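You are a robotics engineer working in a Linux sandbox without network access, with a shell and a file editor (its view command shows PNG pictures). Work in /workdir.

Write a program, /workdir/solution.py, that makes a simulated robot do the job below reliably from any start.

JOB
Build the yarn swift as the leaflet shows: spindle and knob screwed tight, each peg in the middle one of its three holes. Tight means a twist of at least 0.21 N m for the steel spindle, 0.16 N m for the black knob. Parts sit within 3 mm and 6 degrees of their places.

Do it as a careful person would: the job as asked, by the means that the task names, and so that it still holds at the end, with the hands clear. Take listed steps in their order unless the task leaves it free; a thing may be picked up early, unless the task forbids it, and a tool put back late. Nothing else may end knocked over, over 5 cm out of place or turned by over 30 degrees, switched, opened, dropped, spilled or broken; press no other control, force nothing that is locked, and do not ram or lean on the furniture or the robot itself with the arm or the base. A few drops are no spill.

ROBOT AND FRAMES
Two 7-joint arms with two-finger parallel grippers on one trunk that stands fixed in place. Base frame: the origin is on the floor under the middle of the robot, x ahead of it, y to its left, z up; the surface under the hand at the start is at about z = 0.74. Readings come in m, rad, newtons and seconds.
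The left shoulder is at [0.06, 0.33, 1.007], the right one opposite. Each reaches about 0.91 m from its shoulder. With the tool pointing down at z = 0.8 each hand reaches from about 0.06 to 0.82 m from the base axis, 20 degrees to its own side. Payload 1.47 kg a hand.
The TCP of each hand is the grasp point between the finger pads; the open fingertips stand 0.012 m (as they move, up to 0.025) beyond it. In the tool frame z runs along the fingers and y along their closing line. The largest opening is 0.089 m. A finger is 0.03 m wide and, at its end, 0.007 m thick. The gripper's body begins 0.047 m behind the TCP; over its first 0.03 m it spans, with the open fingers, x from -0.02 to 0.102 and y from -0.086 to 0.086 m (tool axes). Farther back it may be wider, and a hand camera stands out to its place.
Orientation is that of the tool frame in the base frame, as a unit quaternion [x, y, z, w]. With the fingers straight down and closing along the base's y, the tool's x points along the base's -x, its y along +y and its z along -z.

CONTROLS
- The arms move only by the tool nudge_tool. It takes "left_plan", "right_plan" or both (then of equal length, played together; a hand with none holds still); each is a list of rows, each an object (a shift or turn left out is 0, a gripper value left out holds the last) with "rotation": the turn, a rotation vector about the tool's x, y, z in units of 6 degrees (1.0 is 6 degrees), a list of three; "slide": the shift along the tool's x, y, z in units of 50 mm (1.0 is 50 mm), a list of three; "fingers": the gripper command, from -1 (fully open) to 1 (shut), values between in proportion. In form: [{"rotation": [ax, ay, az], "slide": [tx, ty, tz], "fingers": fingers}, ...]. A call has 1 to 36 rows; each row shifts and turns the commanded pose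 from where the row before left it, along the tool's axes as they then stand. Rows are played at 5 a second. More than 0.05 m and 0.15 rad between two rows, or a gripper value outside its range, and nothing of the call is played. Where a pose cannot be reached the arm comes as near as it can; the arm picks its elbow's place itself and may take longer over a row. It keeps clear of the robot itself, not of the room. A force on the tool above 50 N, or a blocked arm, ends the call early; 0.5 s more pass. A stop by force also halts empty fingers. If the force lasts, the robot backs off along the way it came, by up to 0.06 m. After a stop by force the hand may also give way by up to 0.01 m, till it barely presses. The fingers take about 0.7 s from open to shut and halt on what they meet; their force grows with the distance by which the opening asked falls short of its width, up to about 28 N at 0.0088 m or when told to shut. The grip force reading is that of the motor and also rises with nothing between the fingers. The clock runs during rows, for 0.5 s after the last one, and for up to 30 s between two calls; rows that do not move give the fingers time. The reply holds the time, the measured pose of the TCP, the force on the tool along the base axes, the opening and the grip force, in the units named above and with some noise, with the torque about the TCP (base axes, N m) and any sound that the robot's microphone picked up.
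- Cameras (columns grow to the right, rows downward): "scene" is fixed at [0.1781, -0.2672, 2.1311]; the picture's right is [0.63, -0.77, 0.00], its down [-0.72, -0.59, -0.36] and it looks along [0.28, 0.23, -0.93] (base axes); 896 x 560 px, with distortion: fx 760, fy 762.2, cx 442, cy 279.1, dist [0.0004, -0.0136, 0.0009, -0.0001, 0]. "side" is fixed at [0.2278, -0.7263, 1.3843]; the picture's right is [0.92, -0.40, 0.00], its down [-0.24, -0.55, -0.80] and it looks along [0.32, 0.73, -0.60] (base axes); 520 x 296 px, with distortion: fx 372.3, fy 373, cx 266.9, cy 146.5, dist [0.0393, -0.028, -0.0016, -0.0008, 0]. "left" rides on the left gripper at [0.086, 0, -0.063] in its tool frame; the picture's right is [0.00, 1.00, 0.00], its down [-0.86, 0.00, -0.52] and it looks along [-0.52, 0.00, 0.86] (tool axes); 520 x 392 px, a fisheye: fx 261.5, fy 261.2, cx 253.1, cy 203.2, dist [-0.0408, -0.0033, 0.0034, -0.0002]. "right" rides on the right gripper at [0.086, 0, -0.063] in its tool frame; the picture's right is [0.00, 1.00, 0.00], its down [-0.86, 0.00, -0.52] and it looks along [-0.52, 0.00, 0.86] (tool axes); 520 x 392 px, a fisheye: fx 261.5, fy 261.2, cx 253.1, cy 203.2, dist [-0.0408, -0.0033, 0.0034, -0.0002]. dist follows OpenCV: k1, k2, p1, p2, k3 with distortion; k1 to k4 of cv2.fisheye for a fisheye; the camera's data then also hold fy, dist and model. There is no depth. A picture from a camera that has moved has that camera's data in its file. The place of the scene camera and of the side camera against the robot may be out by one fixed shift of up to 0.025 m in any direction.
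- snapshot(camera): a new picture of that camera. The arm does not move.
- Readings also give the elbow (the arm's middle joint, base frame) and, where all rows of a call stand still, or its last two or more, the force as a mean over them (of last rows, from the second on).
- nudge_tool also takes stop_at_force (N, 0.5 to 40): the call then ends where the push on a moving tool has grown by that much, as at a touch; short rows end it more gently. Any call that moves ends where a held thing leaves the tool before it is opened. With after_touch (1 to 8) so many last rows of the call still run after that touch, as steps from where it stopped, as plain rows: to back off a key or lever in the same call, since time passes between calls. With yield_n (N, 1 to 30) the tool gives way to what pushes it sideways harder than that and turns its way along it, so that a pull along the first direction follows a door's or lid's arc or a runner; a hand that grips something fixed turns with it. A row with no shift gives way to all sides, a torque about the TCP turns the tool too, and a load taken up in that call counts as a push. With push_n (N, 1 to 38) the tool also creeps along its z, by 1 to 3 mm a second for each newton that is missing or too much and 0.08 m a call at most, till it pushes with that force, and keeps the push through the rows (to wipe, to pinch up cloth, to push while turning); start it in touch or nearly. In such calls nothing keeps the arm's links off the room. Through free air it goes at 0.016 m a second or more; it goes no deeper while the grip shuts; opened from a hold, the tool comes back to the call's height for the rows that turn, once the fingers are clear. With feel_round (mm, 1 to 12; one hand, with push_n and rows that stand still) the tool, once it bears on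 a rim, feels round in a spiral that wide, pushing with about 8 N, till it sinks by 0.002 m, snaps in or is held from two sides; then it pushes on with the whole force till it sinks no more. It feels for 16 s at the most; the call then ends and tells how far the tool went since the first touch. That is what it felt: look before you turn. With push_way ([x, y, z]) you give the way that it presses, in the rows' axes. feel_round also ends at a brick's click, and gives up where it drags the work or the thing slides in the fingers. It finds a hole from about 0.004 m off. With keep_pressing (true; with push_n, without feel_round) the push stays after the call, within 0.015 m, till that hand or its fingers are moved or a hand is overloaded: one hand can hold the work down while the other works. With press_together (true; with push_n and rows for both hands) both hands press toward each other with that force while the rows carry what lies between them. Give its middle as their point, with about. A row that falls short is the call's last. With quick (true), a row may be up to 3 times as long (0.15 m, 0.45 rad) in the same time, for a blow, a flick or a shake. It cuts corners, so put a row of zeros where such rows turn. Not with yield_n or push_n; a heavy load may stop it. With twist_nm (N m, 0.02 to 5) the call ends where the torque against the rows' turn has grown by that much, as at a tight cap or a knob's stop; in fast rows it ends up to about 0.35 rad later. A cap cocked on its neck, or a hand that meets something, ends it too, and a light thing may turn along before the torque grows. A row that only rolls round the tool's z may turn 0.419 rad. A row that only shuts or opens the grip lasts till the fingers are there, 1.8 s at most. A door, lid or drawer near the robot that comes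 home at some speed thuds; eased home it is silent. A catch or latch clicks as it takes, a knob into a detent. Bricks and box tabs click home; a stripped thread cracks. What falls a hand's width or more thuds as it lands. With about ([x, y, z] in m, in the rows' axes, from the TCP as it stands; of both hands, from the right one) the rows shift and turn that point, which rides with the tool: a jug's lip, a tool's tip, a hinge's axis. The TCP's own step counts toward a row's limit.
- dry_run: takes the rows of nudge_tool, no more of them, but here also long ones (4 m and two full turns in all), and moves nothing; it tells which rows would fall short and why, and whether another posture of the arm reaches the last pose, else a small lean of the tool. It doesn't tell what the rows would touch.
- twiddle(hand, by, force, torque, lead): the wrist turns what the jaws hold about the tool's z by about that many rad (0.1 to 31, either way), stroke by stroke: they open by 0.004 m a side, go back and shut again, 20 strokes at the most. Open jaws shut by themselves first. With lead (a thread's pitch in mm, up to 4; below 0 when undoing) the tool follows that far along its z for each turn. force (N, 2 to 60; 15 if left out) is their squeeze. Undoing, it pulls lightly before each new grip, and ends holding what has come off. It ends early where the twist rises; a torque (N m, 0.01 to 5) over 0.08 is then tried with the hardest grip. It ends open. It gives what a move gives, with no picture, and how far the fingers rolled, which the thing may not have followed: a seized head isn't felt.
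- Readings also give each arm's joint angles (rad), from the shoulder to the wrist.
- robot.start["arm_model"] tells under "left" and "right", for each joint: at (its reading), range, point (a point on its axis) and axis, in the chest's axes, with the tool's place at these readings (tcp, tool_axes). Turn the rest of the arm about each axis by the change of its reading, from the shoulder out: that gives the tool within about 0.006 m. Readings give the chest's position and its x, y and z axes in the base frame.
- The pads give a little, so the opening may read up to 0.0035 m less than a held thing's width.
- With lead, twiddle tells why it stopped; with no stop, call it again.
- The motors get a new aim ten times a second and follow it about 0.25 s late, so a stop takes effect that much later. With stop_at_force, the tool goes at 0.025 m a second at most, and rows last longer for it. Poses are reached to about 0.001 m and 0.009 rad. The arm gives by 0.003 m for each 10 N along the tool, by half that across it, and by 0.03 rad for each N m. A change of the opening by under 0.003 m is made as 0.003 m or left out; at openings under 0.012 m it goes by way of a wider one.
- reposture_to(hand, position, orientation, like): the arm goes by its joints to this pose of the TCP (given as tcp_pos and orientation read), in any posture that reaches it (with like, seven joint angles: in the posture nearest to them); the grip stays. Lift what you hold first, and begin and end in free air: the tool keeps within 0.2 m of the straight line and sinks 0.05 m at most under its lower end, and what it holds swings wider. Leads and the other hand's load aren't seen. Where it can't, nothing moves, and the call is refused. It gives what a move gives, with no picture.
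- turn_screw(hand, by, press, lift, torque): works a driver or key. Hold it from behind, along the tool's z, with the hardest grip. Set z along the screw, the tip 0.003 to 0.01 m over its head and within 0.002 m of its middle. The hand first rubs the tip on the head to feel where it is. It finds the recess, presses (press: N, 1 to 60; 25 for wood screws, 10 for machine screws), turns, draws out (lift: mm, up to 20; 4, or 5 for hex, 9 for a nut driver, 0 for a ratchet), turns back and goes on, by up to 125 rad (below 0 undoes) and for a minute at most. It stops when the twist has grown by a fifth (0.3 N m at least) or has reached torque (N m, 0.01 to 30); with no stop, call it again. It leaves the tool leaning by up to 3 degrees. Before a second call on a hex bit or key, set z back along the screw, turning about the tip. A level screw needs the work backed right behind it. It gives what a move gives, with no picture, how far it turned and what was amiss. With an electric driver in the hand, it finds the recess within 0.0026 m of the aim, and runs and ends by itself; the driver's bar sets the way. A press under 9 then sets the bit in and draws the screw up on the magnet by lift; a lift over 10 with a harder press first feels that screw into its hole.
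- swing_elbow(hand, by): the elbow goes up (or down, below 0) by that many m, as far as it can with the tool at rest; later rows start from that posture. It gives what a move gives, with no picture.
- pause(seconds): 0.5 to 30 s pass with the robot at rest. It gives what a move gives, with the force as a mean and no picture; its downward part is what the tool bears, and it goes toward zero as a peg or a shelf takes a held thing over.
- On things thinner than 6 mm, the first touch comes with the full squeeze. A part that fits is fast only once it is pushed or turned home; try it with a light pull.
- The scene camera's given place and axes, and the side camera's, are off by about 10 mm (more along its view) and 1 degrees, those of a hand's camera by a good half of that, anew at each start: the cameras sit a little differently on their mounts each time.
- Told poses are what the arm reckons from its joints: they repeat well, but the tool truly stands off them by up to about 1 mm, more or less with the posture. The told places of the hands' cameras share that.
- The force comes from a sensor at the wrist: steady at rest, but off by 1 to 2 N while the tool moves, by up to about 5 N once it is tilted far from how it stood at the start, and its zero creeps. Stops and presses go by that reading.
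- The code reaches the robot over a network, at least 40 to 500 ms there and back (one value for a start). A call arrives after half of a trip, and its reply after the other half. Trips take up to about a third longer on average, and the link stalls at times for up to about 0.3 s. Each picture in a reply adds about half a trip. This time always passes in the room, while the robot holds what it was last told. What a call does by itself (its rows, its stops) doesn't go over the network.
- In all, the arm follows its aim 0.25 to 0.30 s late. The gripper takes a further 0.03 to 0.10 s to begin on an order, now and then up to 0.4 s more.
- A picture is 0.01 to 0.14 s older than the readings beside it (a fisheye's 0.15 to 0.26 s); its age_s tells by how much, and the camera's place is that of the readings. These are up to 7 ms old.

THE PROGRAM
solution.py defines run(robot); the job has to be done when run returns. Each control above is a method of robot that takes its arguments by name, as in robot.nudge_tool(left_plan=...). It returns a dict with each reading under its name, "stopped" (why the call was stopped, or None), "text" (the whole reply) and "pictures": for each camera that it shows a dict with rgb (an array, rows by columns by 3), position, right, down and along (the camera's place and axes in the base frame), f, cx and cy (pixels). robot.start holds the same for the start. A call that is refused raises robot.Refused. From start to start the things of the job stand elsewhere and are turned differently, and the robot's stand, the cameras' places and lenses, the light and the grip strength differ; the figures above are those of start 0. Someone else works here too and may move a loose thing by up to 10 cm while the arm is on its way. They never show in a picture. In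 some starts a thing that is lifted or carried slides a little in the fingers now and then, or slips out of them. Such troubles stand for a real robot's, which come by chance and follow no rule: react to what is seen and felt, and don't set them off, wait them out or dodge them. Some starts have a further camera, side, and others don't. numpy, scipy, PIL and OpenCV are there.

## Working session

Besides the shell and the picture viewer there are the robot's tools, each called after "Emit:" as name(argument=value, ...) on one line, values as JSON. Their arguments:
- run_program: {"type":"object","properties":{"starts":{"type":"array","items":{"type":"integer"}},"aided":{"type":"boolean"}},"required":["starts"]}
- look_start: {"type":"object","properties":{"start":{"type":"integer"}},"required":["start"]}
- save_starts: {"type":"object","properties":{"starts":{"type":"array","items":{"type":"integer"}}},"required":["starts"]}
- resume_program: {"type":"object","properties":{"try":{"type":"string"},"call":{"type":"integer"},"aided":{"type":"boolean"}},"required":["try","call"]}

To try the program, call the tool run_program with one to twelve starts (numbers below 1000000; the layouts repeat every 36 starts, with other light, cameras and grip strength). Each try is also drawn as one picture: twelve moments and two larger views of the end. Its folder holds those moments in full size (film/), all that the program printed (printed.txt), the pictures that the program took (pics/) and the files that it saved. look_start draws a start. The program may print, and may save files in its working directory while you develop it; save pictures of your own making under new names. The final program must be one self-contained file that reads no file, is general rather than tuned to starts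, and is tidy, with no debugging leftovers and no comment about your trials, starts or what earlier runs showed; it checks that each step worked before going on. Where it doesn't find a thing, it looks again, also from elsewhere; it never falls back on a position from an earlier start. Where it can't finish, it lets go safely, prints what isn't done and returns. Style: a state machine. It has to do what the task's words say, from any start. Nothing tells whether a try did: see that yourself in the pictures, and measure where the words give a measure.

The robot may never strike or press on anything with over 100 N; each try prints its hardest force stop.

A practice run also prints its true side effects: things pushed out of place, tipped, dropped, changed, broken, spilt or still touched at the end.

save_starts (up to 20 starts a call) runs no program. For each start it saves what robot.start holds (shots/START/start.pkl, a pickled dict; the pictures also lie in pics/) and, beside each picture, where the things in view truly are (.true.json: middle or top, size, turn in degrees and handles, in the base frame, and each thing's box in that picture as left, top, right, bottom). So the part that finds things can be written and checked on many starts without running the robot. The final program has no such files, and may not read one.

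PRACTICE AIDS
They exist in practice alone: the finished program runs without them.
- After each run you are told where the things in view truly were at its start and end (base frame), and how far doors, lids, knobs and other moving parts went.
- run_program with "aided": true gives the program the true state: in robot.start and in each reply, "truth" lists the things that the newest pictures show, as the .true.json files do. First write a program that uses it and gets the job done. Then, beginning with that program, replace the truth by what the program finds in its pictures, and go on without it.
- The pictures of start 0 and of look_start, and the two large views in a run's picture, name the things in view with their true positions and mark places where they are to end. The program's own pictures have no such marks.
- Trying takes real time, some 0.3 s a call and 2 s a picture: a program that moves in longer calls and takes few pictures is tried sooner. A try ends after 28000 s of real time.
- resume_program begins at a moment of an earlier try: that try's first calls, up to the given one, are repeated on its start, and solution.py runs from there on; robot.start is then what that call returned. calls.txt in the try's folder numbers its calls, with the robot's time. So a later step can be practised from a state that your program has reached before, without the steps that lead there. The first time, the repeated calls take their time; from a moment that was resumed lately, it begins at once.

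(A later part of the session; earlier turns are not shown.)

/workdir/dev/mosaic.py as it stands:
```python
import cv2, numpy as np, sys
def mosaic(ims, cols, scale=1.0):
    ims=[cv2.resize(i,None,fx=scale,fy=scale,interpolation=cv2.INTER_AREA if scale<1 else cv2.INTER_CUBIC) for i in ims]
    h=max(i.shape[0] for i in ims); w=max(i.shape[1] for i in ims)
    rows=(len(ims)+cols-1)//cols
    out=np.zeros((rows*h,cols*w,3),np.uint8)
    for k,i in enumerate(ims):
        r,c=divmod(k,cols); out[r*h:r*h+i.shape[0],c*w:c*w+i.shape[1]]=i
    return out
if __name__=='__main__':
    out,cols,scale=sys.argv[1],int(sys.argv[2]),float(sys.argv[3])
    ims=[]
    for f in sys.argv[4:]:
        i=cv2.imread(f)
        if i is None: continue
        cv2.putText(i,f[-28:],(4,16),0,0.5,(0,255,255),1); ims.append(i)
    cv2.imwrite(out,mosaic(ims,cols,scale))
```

View /workdir/tmp/m.png

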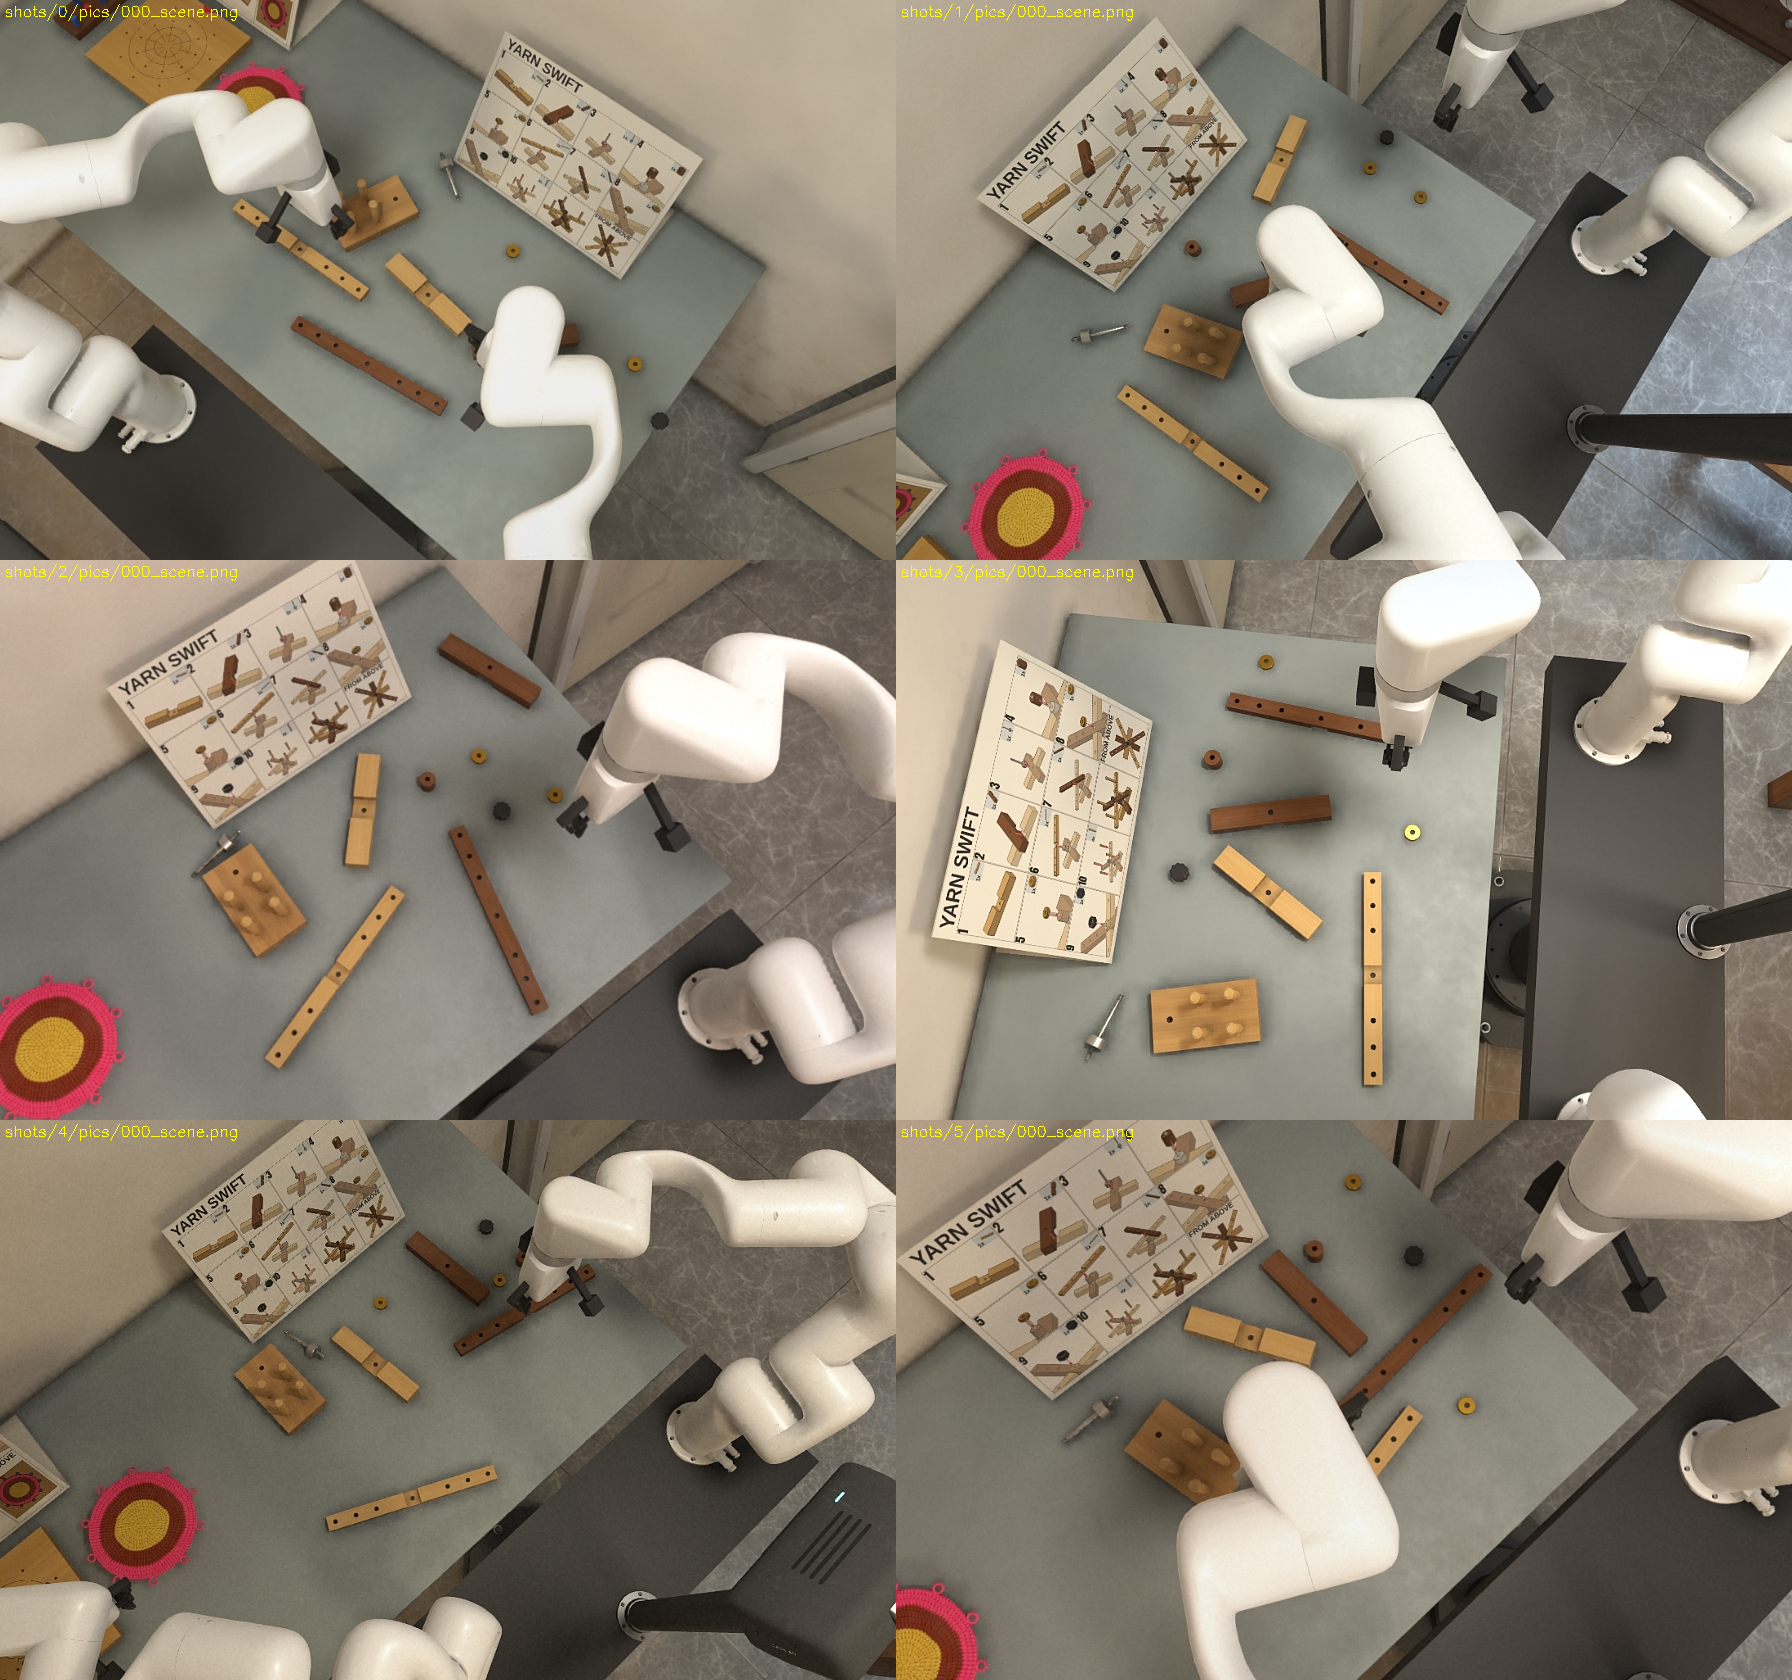

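View /workdir/tmp/l.png

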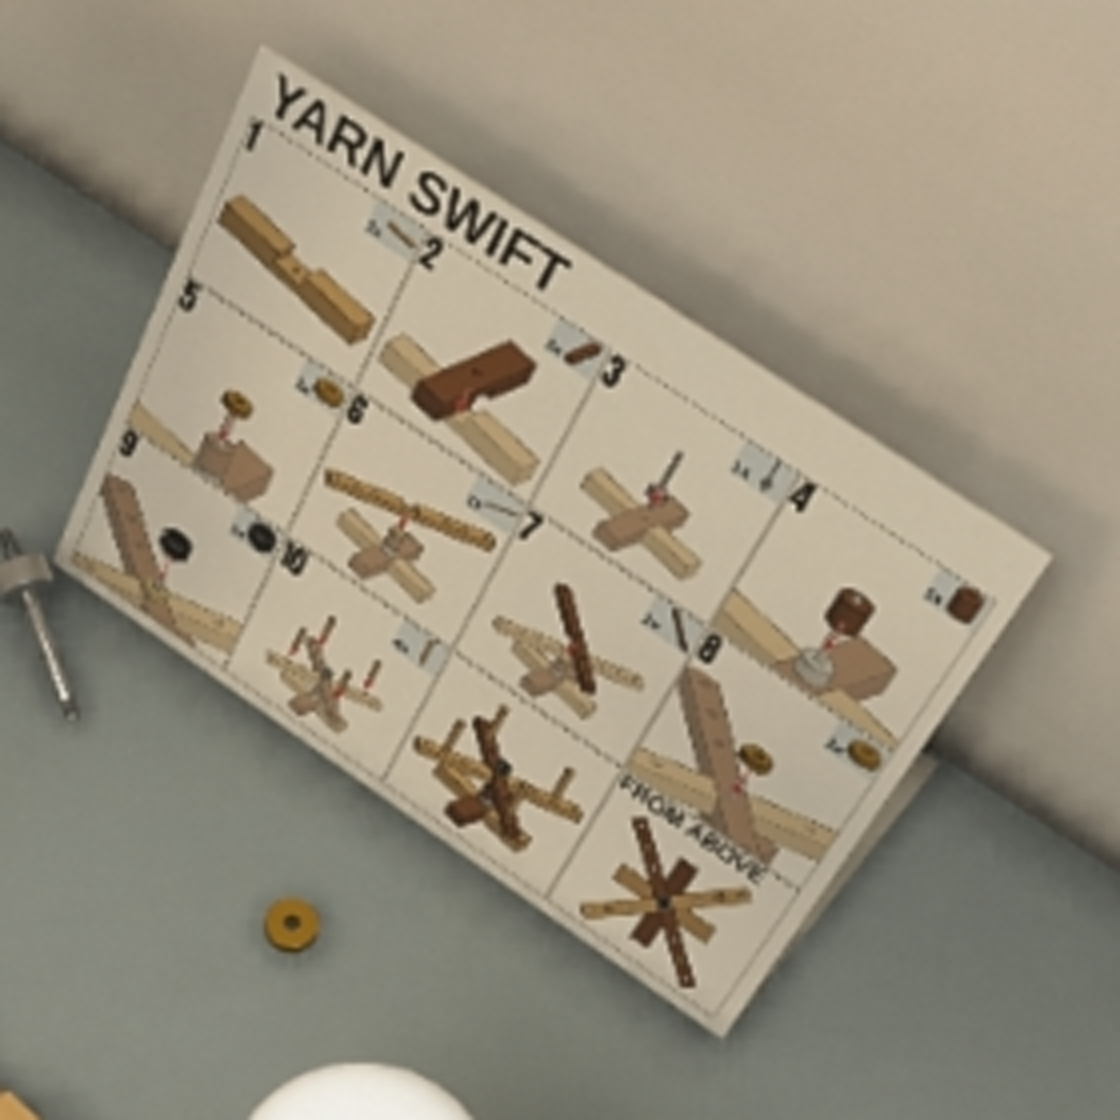

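```bash
cd /workdir; cat > dev/truth.py <<'E'
import json,glob,pickle,numpy as np
def truth(s):
    out=[]
    for f in glob.glob(f'/workdir/shots/{s}/pics/*.true.json'):
        for t in json.load(open(f))['things']:
            if not any(o['name']==t['name'] and o.get('centre')==t.get('centre') for o in out): out.append(t)
    return out
def start(s): return pickle.load(open(f'/workdir/shots/{s}/start.pkl','rb'))
E
python3 -c "
import sys; sys.path.insert(0,'dev')
from truth import *
sizes={}
for s in range(36):
    T=truth(s); S=start(s)
    for t in T: sizes.setdefault(t['name'],set()).add((tuple(t['size']),t['tilt'],tuple(t['foot_top_z'])))
    ab={'beech foot':'BF','walnut foot':'WF','beech arm':'BA','walnut arm':'WA','wooden spacer':'sp','brass bearing ring':'r','steel spindle':'S','black knob':'k','peg block':'PB'}
    o=[]
    for n,a in ab.items():
        for t in T:
            if t['name']==n: o.append('%s(%.2f,%.2f%s)'%(a,t['centre'][0],t['centre'][1],',%d'%t['yaw'] if a.isupper() else ''))
    print(s,len(T),' '.join(o))
for k,v in sizes.items(): print(k,v)
"
python3 -c "
import sys; sys.path.insert(0,'dev')
from truth import *
for s in range(36):
    S=start(s); P=S['pictures']
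    print(s,S['left_tcp_pos'],S['right_tcp_pos'],S['left_orientation'],S['chest position'][2],'sc',P['scene']['position'].round(2),P['scene']['f'],P['scene']['rgb'].shape[:2],'side' in P,P['left']['f'],P['left']['model'],P['left']['rgb'].shape[:2])
"
```

```text
0 14 BF(0.54,0.08,84) WF(0.58,-0.12,-43) BA(0.45,0.34,92) WA(0.36,0.09,-82) sp(0.45,-0.13) r(0.67,-0.30) r(0.71,0.01) S(0.77,0.21,-73) k(0.61,-0.40) PB(0.60,0.28,-113)
1 14 BF(0.70,-0.08,-75) WF(0.53,0.13,54) BA(0.48,0.46,-177) WA(0.41,-0.02,-177) sp(0.72,0.18) r(0.54,-0.18) r(0.42,-0.19) S(0.76,0.42,-78) k(0.55,-0.26) PB(0.60,0.32,-73)
2 15 BF(0.67,-0.08,139) WF(0.75,-0.42,18) BA(0.47,0.12,108) WA(0.39,-0.14,-14) sp(0.64,-0.20) r(0.63,-0.30) r(0.49,-0.36) S(0.75,0.17,146) k(0.52,-0.26)
3 15 BF(0.61,0.02,148) WF(0.62,-0.11,14) BA(0.42,0.13,-83) WA(0.56,-0.29,174) sp(0.73,-0.19) r(0.67,-0.39) r(0.38,-0.11) S(0.83,0.26,-58) k(0.76,0.01)
4 15 BF(0.59,0.05,8) WF(0.65,-0.20,6) BA(0.34,0.17,66) WA(0.47,-0.26,-100) sp(0.56,-0.33) r(0.56,-0.26) r(0.68,-0.05) S(0.71,0.13,-36) k(0.66,-0.33)
5 14 BF(0.67,0.07,32) WF(0.65,-0.04,2) BA(0.39,0.12,100) WA(0.50,-0.11,-86) sp(0.71,-0.10) r(0.77,-0.23) r(0.38,-0.10) S(0.74,0.33,39) k(0.60,-0.21) PB(0.59,0.26,-77)
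6 13 BF(0.63,0.01,-95) WF(0.77,-0.11,69) BA(0.48,0.18,79) WA(0.53,-0.24,-90) sp(0.71,-0.37) r(0.48,-0.14) r(0.59,-0.26) S(0.81,0.27,29) k(0.75,-0.30)
7 15 BF(0.69,0.12,-124) WF(0.65,-0.03,179) BA(0.43,0.17,121) WA(0.44,-0.17,-113) sp(0.69,-0.21) r(0.70,-0.27) r(0.74,-0.16) S(0.75,0.35,54) k(0.80,-0.06)
8 14 BF(0.44,0.15,7) WF(0.57,-0.15,-104) BA(0.39,0.05,-3) WA(0.49,-0.17,-90) sp(0.70,-0.18) r(0.42,-0.04) r(0.66,-0.08) S(0.75,0.34,83) k(0.65,-0.24) PB(0.67,0.28,-91)
9 15 BF(0.63,0.04,160) WF(0.60,-0.17,89) BA(0.40,0.12,-89) WA(0.53,-0.21,-88) sp(0.78,-0.29) r(0.45,-0.15) r(0.73,-0.20) S(0.81,0.31,150) k(0.74,-0.07)
10 15 BF(0.46,0.35,124) WF(0.78,-0.20,-178) BA(0.39,-0.04,-106) WA(0.56,-0.09,-97) sp(0.46,-0.28) r(0.67,-0.03) r(0.72,-0.02) S(0.71,0.17,135) k(0.65,-0.27) PB(0.65,0.30,-90)
11 14 BF(0.71,-0.00,-104) WF(0.60,0.03,97) BA(0.42,0.23,-92) WA(0.37,-0.15,67) sp(0.51,-0.09) r(0.73,-0.32) r(0.59,-0.18) S(0.72,0.21,28) k(0.56,-0.36) PB(0.61,0.23,-92)
12 15 BF(0.59,0.07,74) WF(0.62,-0.18,167) BA(0.49,0.27,-84) WA(0.38,0.10,79) sp(0.61,-0.29) r(0.67,-0.03) r(0.73,-0.31) S(0.72,0.24,92) k(0.87,-0.21)
13 14 BF(0.61,-0.02,-62) WF(0.76,-0.30,-147) BA(0.53,0.13,-171) WA(0.33,-0.10,85) sp(0.60,-0.20) r(0.68,-0.18) r(0.61,-0.28) S(0.79,0.30,-152) k(0.45,-0.20) PB(0.63,0.28,-71)
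14 15 BF(0.65,-0.03,-124) WF(0.80,-0.28,-85) BA(0.43,0.12,-116) WA(0.57,-0.39,3) sp(0.54,-0.14) r(0.79,-0.11) r(0.72,-0.25) S(0.80,0.15,-42) k(0.59,-0.27)
15 14 BF(0.71,0.14,83) WF(0.61,0.07,109) BA(0.49,0.25,-89) WA(0.41,0.12,-79) sp(0.74,-0.07) r(0.64,-0.32) r(0.63,-0.07) S(0.72,0.42,-56) k(0.77,-0.14) PB(0.62,0.33,-94)
16 15 BF(0.39,0.13,-76) WF(0.71,-0.14,-30) BA(0.49,0.27,88) WA(0.42,-0.13,144) sp(0.68,0.02) r(0.76,-0.30) r(0.68,-0.26) S(0.75,0.09,-57) k(0.57,-0.29)
17 14 BF(0.67,0.07,-98) WF(0.40,-0.06,-105) BA(0.41,0.23,95) WA(0.57,0.03,-93) sp(0.48,-0.09) r(0.57,-0.21) r(0.75,-0.07) S(0.76,0.37,-51) k(0.70,-0.21) PB(0.59,0.28,-101)
18 14 BF(0.64,0.14,-167) WF(0.44,-0.09,-113) BA(0.43,0.21,111) WA(0.55,-0.12,-90) sp(0.74,-0.04) r(0.81,-0.19) r(0.69,-0.30) S(0.81,0.29,147) k(0.62,-0.29) PB(0.67,0.34,-72)
19 15 BF(0.62,0.12,-79) WF(0.64,-0.09,-176) BA(0.42,0.29,-63) WA(0.48,-0.13,-87) sp(0.54,0.08) r(0.43,-0.11) r(0.80,-0.30) S(0.80,0.33,43) k(0.59,-0.20)
20 14 BF(0.68,0.06,-177) WF(0.60,-0.15,-71) BA(0.49,0.23,-90) WA(0.40,0.04,88) sp(0.75,-0.28) r(0.57,0.12) r(0.71,-0.03) S(0.71,0.21,-110) k(0.88,-0.26) PB(0.63,0.26,-76)
21 15 BF(0.61,-0.07,-51) WF(0.66,-0.24,165) BA(0.41,0.18,61) WA(0.41,-0.17,-109) sp(0.64,-0.32) r(0.53,-0.38) r(0.84,-0.35) S(0.76,0.25,151) k(0.57,-0.32)
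22 14 BF(0.64,0.11,-60) WF(0.64,-0.08,-9) BA(0.45,0.38,-81) WA(0.49,-0.07,-87) sp(0.55,-0.16) r(0.38,0.11) r(0.83,-0.19) S(0.73,0.28,109) k(0.62,-0.23) PB(0.66,0.32,-76)
23 13 BF(0.47,-0.10,87) WF(0.68,-0.16,4) BA(0.38,0.16,-50) WA(0.54,-0.23,-92) sp(0.41,-0.27) r(0.72,-0.01) r(0.63,-0.41) S(0.80,0.15,-94) k(0.71,-0.22)
24 14 BF(0.58,0.11,-107) WF(0.57,-0.14,154) BA(0.45,0.25,-91) WA(0.34,-0.03,-85) sp(0.72,-0.11) r(0.70,0.04) r(0.70,-0.34) S(0.79,0.32,48) k(0.62,-0.30) PB(0.64,0.28,-94)
25 14 BF(0.61,-0.05,136) WF(0.64,-0.19,5) BA(0.47,0.19,-82) WA(0.43,-0.20,100) sp(0.72,-0.36) r(0.64,0.08) r(0.66,-0.29) S(0.68,0.31,101) k(0.74,-0.28) PB(0.64,0.21,-61)
26 14 BF(0.66,0.05,-95) WF(0.55,0.10,-95) BA(0.45,0.18,100) WA(0.41,-0.07,177) sp(0.62,-0.10) r(0.72,-0.09) r(0.64,-0.27) S(0.76,0.29,-29) k(0.59,-0.18) PB(0.62,0.29,-83)
27 14 BF(0.66,-0.08,0) WF(0.65,-0.30,167) BA(0.56,0.07,-4) WA(0.51,-0.17,-92) sp(0.33,-0.02) r(0.38,-0.23) r(0.66,-0.19) S(0.71,0.22,-38) k(0.56,-0.42) PB(0.56,0.23,-66)
28 15 BF(0.69,0.12,-86) WF(0.80,-0.23,-167) BA(0.39,0.24,-89) WA(0.61,-0.04,7) sp(0.61,-0.18) r(0.42,-0.17) r(0.73,-0.11) S(0.79,0.32,44) k(0.72,-0.31)
29 14 BF(0.40,0.24,112) WF(0.60,0.07,104) BA(0.49,0.33,-88) WA(0.41,-0.08,127) sp(0.60,-0.09) r(0.75,-0.19) r(0.60,-0.22) S(0.79,0.37,81) k(0.49,-0.25) PB(0.62,0.39,-80)
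30 15 BF(0.62,0.02,-110) WF(0.67,-0.26,74) BA(0.39,0.10,39) WA(0.49,-0.27,-90) sp(0.59,-0.26) r(0.39,-0.32) r(0.41,-0.10) S(0.74,0.18,-44) k(0.75,-0.22)
31 15 BF(0.65,-0.02,-90) WF(0.71,-0.17,91) BA(0.42,0.03,19) WA(0.38,-0.22,70) sp(0.77,-0.34) r(0.71,-0.00) r(0.63,-0.27) S(0.76,0.19,48) k(0.53,-0.31) PB(0.54,0.17,-85)
32 14 BF(0.73,-0.03,76) WF(0.60,0.04,59) BA(0.37,0.09,-80) WA(0.49,-0.22,-90) sp(0.71,-0.23) r(0.41,-0.23) r(0.70,-0.31) S(0.76,0.18,34) k(0.64,-0.36) PB(0.64,0.21,-96)
33 16 BF(0.63,0.11,146) WF(0.65,-0.15,-4) BA(0.41,0.05,82) WA(0.48,-0.13,-92) sp(0.78,-0.26) r(0.59,-0.09) r(0.64,0.00) S(0.75,0.23,-95) k(0.62,-0.25) PB(0.69,0.27,-87)
34 14 BF(0.69,0.41,174) WF(0.58,-0.07,80) BA(0.39,0.18,-4) WA(0.51,-0.16,-92) sp(0.70,-0.24) r(0.60,0.14) r(0.42,-0.09) S(0.78,0.33,-160) k(0.69,-0.01) PB(0.61,0.29,-79)
35 14 BF(0.67,0.09,-95) WF(0.74,-0.01,-96) BA(0.33,0.19,-58) WA(0.52,-0.13,-4) sp(0.74,-0.26) r(0.75,0.17) r(0.59,-0.06) S(0.83,0.29,-118) k(0.68,-0.26) PB(0.63,0.34,-65)
beech foot {((0.2, 0.038, 0.026), 0, (0.74, 0.766))}
walnut foot {((0.2, 0.038, 0.026), 0, (0.74, 0.766))}
beech arm {((0.33, 0.028, 0.018), 0, (0.74, 0.758))}
walnut arm {((0.33, 0.028, 0.018), 0, (0.74, 0.758))}
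wooden spacer {((0.028, 0.028, 0.026), 0, (0.74, 0.766))}
brass bearing ring {((0.027, 0.027, 0.008), 0, (0.74, 0.748))}
wooden peg {((0.017, 0.017, 0.094), 0, (0.751, 0.845))}
steel spindle {((0.03, 0.03, 0.108), 2, (0.745, 0.854)), ((0.03, 0.03, 0.108), 98, (0.724, 0.779)), ((0.03, 0.03, 0.108), 4, (0.744, 0.854)), ((0.03, 0.03, 0.108), 98, (0.727, 0.776))}
black knob {((0.03, 0.029, 0.02), 0, (0.74, 0.76))}
peg block {((0.095, 0.165, 0.026), 0, (0.74, 0.766))}
starched round mat {((0.215, 0.226, 0.004), 0, (0.786, 0.79))}
drying stand {((0.11, 0.11, 0.046), 0, (0.74, 0.786))}
leaflet {((0.42, 0.193, 0.265), 0, (0.74, 1.005))}
0 [0.4664, 0.2499, 1.0088] [0.4302, -0.1699, 1.0743] [0.0, 1.0, 0.0, 0.001] 1.0069 sc [ 0.18 -0.27  2.13] 760.0 (560, 896) True 261.5 fisheye (392, 520)
1 [0.4365, 0.1545, 0.9917] [0.4162, -0.2027, 1.0932] [-0.001, 1.0, 0.0, 0.001] 1.007 sc [0.3  0.26 1.76] 524.9 (560, 896) True 261.5 fisheye (392, 520)
2 [0.5042, 0.5925, 0.9893] [0.3726, -0.2735, 1.0745] [0.001, 1.0, 0.0, 0.0] 1.007 sc [0.22 0.1  1.96] 749.3 (560, 896) True 261.5 fisheye (392, 520)
3 [0.4467, 0.6719, 0.9953] [0.4321, -0.1658, 1.0557] [0.0, 1.0, 0.0, 0.0] 1.007 sc [0.46 0.21 1.93] 731.7 (560, 896) True 261.5 fisheye (392, 520)
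4 [0.4642, 0.6515, 1.0304] [0.4149, -0.205, 1.0219] [0.0, 1.0, 0.001, 0.001] 1.007 sc [0.14 0.28 2.18] 760.0 (560, 896) True 261.5 fisheye (392, 520)
5 [0.4355, 0.1549, 1.0714] [0.4209, -0.1926, 1.0749] [0.0, 1.0, 0.0, 0.001] 1.0069 sc [0.35 0.18 1.79] 700.9 (560, 896) True 261.5 fisheye (392, 520)
6 [0.3854, 0.0672, 1.0832] [0.4539, -0.274, 1.0146] [0.0, 1.0, 0.0, 0.0] 1.0067 sc [0.42 0.04 1.76] 694.5 (560, 896) True 261.5 fisheye (392, 520)
7 [0.3403, 0.6163, 1.0437] [0.484, -0.1261, 1.0478] [0.0, 1.0, 0.0, 0.0] 1.007 sc [0.41 0.15 1.84] 648.7 (560, 896) True 261.5 fisheye (392, 520)
8 [0.4785, 0.2587, 1.022] [0.4174, -0.1998, 1.0352] [0.0, 1.0, 0.0, 0.001] 1.0069 sc [ 0.31 -0.08  1.75] 558.5 (560, 896) True 261.5 fisheye (392, 520)
9 [0.452, 0.6657, 1.0704] [0.4826, -0.2288, 1.0081] [0.0, 1.0, 0.0, 0.0] 1.0072 sc [0.17 0.13 2.17] 760.0 (560, 896) True 261.5 fisheye (392, 520)
10 [0.4495, 0.32, 1.0024] [0.4526, -0.0982, 0.9944] [0.0, 1.0, 0.0, 0.001] 1.007 sc [ 0.52 -0.01  1.8 ] 525.7 (560, 896) True 261.5 fisheye (392, 520)
11 [0.4496, 0.1104, 1.0558] [0.4086, -0.2169, 1.0279] [-0.001, 1.0, 0.001, 0.0] 1.0069 sc [0.52 0.19 1.8 ] 549.7 (560, 896) True 261.5 fisheye (392, 520)
12 [0.3507, 0.6051, 1.0692] [0.4272, -0.1779, 1.0317] [-0.001, 1.0, -0.001, -0.001] 1.0069 sc [0.27 0.28 1.85] 601.2 (560, 896) True 261.5 fisheye (392, 520)
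13 [0.442, 0.1381, 1.0363] [0.3915, -0.2465, 1.0926] [0.0, 1.0, 0.001, 0.0] 1.007 sc [0.33 0.12 1.86] 659.3 (560, 896) True 261.5 fisheye (392, 520)
14 [0.4, 0.5413, 1.0349] [0.4112, -0.3409, 1.0243] [-0.002, 1.0, -0.001, 0.001] 1.0069 sc [0.31 0.1  1.82] 640.1 (560, 896) True 261.5 fisheye (392, 520)
15 [0.3989, 0.235, 1.0898] [0.4462, -0.1226, 1.0408] [-0.001, 1.0, -0.001, 0.0] 1.007 sc [0.38 0.14 1.8 ] 485.4 (560, 896) True 261.5 fisheye (392, 520)
16 [0.4516, 0.6666, 1.0055] [0.4178, -0.1992, 1.0274] [0.0, 1.0, 0.0, 0.0] 1.007 sc [0.31 0.32 1.91] 652.3 (560, 896) True 261.5 fisheye (392, 520)
17 [0.4483, 0.2158, 1.0228] [0.4384, -0.1484, 1.0504] [0.0, 1.0, 0.0, 0.0] 1.0071 sc [ 0.52 -0.03  1.73] 712.6 (560, 896) True 261.5 fisheye (392, 520)
18 [0.4431, 0.1338, 0.9885] [0.5341, -0.2709, 1.0108] [0.0, 1.0, 0.0, 0.0] 1.0069 sc [ 0.43 -0.08  1.75] 541.7 (560, 896) True 261.5 fisheye (392, 520)
19 [0.3564, 0.599, 1.0883] [0.4111, -0.2125, 1.0932] [-0.001, 1.0, -0.001, 0.0] 1.0072 sc [0.3  0.12 1.87] 659.3 (560, 896) True 261.5 fisheye (392, 520)
20 [0.4121, 0.2103, 1.0897] [0.4459, -0.1238, 1.0186] [-0.001, 1.0, 0.0, -0.002] 1.007 sc [ 0.29 -0.23  1.78] 732.1 (560, 896) True 261.5 fisheye (392, 520)
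21 [0.4054, 0.5324, 1.0692] [0.3771, -0.2685, 1.0932] [0.0, 1.0, 0.0, 0.0] 1.0071 sc [0.21 0.08 1.88] 648.7 (560, 896) True 261.5 fisheye (392, 520)
22 [0.4036, 0.2254, 1.0626] [0.4236, -0.1846, 1.0123] [0.0, 1.0, 0.0, -0.001] 1.0071 sc [0.34 0.2  1.81] 630.5 (560, 896) True 261.5 fisheye (392, 520)
23 [0.3901, 0.0342, 1.0925] [0.3844, -0.2587, 1.0629] [0.0, 1.0, 0.001, 0.0] 1.007 sc [0.32 0.02 1.78] 606.3 (560, 896) True 261.5 fisheye (392, 520)
24 [0.442, 0.1359, 1.0339] [0.4291, -0.1723, 1.0178] [-0.001, 1.0, 0.003, 0.001] 1.007 sc [ 0.64 -0.06  1.81] 564.0 (560, 896) True 261.5 fisheye (392, 520)
25 [0.4488, 0.1137, 1.0328] [0.4303, -0.3152, 1.0125] [-0.001, 1.0, 0.0, 0.0] 1.007 sc [ 0.38 -0.33  1.73] 729.0 (560, 896) True 261.5 fisheye (392, 520)
26 [0.4373, 0.153, 1.0383] [0.4366, -0.153, 1.0273] [-0.001, 1.0, 0.0, 0.001] 1.007 sc [ 0.38 -0.26  1.71] 646.6 (560, 896) True 261.5 fisheye (392, 520)
27 [0.4449, 0.1273, 0.9857] [0.4437, -0.2533, 1.0824] [0.0, 1.0, 0.0, 0.0] 1.0068 sc [0.34 0.12 1.71] 573.9 (560, 896) True 261.5 fisheye (392, 520)
28 [0.3451, 0.6111, 1.0075] [0.4454, -0.1261, 1.0067] [0.001, 1.0, 0.0, 0.0] 1.007 sc [0.76 0.28 1.87] 704.9 (560, 896) True 261.5 fisheye (392, 520)
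29 [0.4015, 0.2302, 1.0869] [0.4393, -0.1476, 0.9911] [0.0, 1.0, 0.0, 0.0] 1.0069 sc [0.04 0.32 2.04] 760.0 (560, 896) True 261.5 fisheye (392, 520)
30 [0.4684, 0.6447, 0.9897] [0.3915, -0.2465, 1.0803] [0.0, 1.0, 0.0, -0.001] 1.007 sc [0.28 0.13 1.88] 650.0 (560, 896) True 261.5 fisheye (392, 520)
31 [0.5, 0.099, 0.9919] [0.3768, -0.2689, 1.0866] [0.0, 1.0, 0.0, 0.001] 1.007 sc [ 0.17 -0.31  2.09] 760.0 (560, 896) True 261.5 fisheye (392, 520)
32 [0.4529, 0.0937, 1.0239] [0.4719, -0.2503, 1.0219] [0.001, 1.0, 0.0, 0.0] 1.0071 sc [0.39 0.04 1.72] 684.7 (560, 896) True 261.5 fisheye (392, 520)
33 [0.5806, 0.273, 0.9967] [0.4271, -0.1788, 1.0525] [-0.001, 1.0, 0.0, 0.0] 1.007 sc [ 0.37 -0.09  1.75] 557.9 (560, 896) True 261.5 fisheye (392, 520)
34 [0.4546, 0.3096, 1.0196] [0.4489, -0.1142, 0.9882] [0.001, 1.0, 0.001, 0.001] 1.0069 sc [0.25 0.1  1.76] 580.7 (560, 896) True 261.5 fisheye (392, 520)
35 [0.4818, 0.2302, 1.0016] [0.4267, -0.1809, 1.0664] [-0.001, 1.0, 0.0, 0.0] 1.007 sc [0.62 0.01 1.8 ] 557.1 (560, 896) True 261.5 fisheye (392, 520)
```

```bash
cd /workdir; python3 dev/mosaic.py tmp/m.png 3 0.7 shots/{6,7,8,9,10,11,12,13,14,15,16,17,18,19,20}/pics/000_scene.png;  python3 dev/mosaic.py tmp/m2.png 3 0.7 shots/{21,22,23,24,25,26,27,28,29,30,31,32,33,34,35}/pics/000_scene.png
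python3 -c "
import sys; sys.path.insert(0,'dev')
from truth import *
for s in range(36):
    T=truth(s)
    for t in T:
        if t['name']=='steel spindle' and t['tilt']<50: print(s,t)
        if t['name'] in('leaflet','drying stand') : print(s,t['name'],t['centre'],t['yaw'])
"
```

```text
2 drying stand [0.625, 0.52, 0.763] 90.0
3 drying stand [0.675, 0.57, 0.763] 90.0
4 drying stand [0.625, 0.57, 0.763] 90.0
7 {'name': 'steel spindle', 'centre': [0.753, 0.354, 0.799], 'size': [0.03, 0.03, 0.108], 'yaw': 54.0, 'tilt': 2, 'foot_top_z': [0.745, 0.854], 'box': [122, 223, 140, 250]}
7 drying stand [0.675, 0.67, 0.763] 90.0
9 drying stand [0.675, 0.57, 0.763] 90.0
12 {'name': 'steel spindle', 'centre': [0.725, 0.238, 0.799], 'size': [0.03, 0.03, 0.108], 'yaw': 92.0, 'tilt': 4, 'foot_top_z': [0.744, 0.854], 'box': [278, 96, 287, 122]}
12 drying stand [0.625, 0.62, 0.763] 90.0
14 drying stand [0.675, 0.52, 0.763] 90.0
16 drying stand [0.675, 0.62, 0.763] 90.0
19 drying stand [0.625, 0.67, 0.763] 90.0
21 drying stand [0.625, 0.52, 0.763] 90.0
22 {'name': 'steel spindle', 'centre': [0.731, 0.281, 0.799], 'size': [0.03, 0.03, 0.108], 'yaw': 109.0, 'tilt': 2, 'foot_top_z': [0.745, 0.854], 'box': [185, 135, 196, 160]}
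28 drying stand [0.675, 0.67, 0.763] 90.0
30 drying stand [0.625, 0.52, 0.763] 90.0
31 leaflet [0.888, -0.055, 0.873] -90.0
33 {'name': 'steel spindle', 'centre': [0.746, 0.225, 0.799], 'size': [0.03, 0.03, 0.108], 'yaw': -95.0, 'tilt': 2, 'foot_top_z': [0.745, 0.854], 'box': [354, 102, 365, 127]}
33 leaflet [0.884, 0.063, 0.873] -89.0
```

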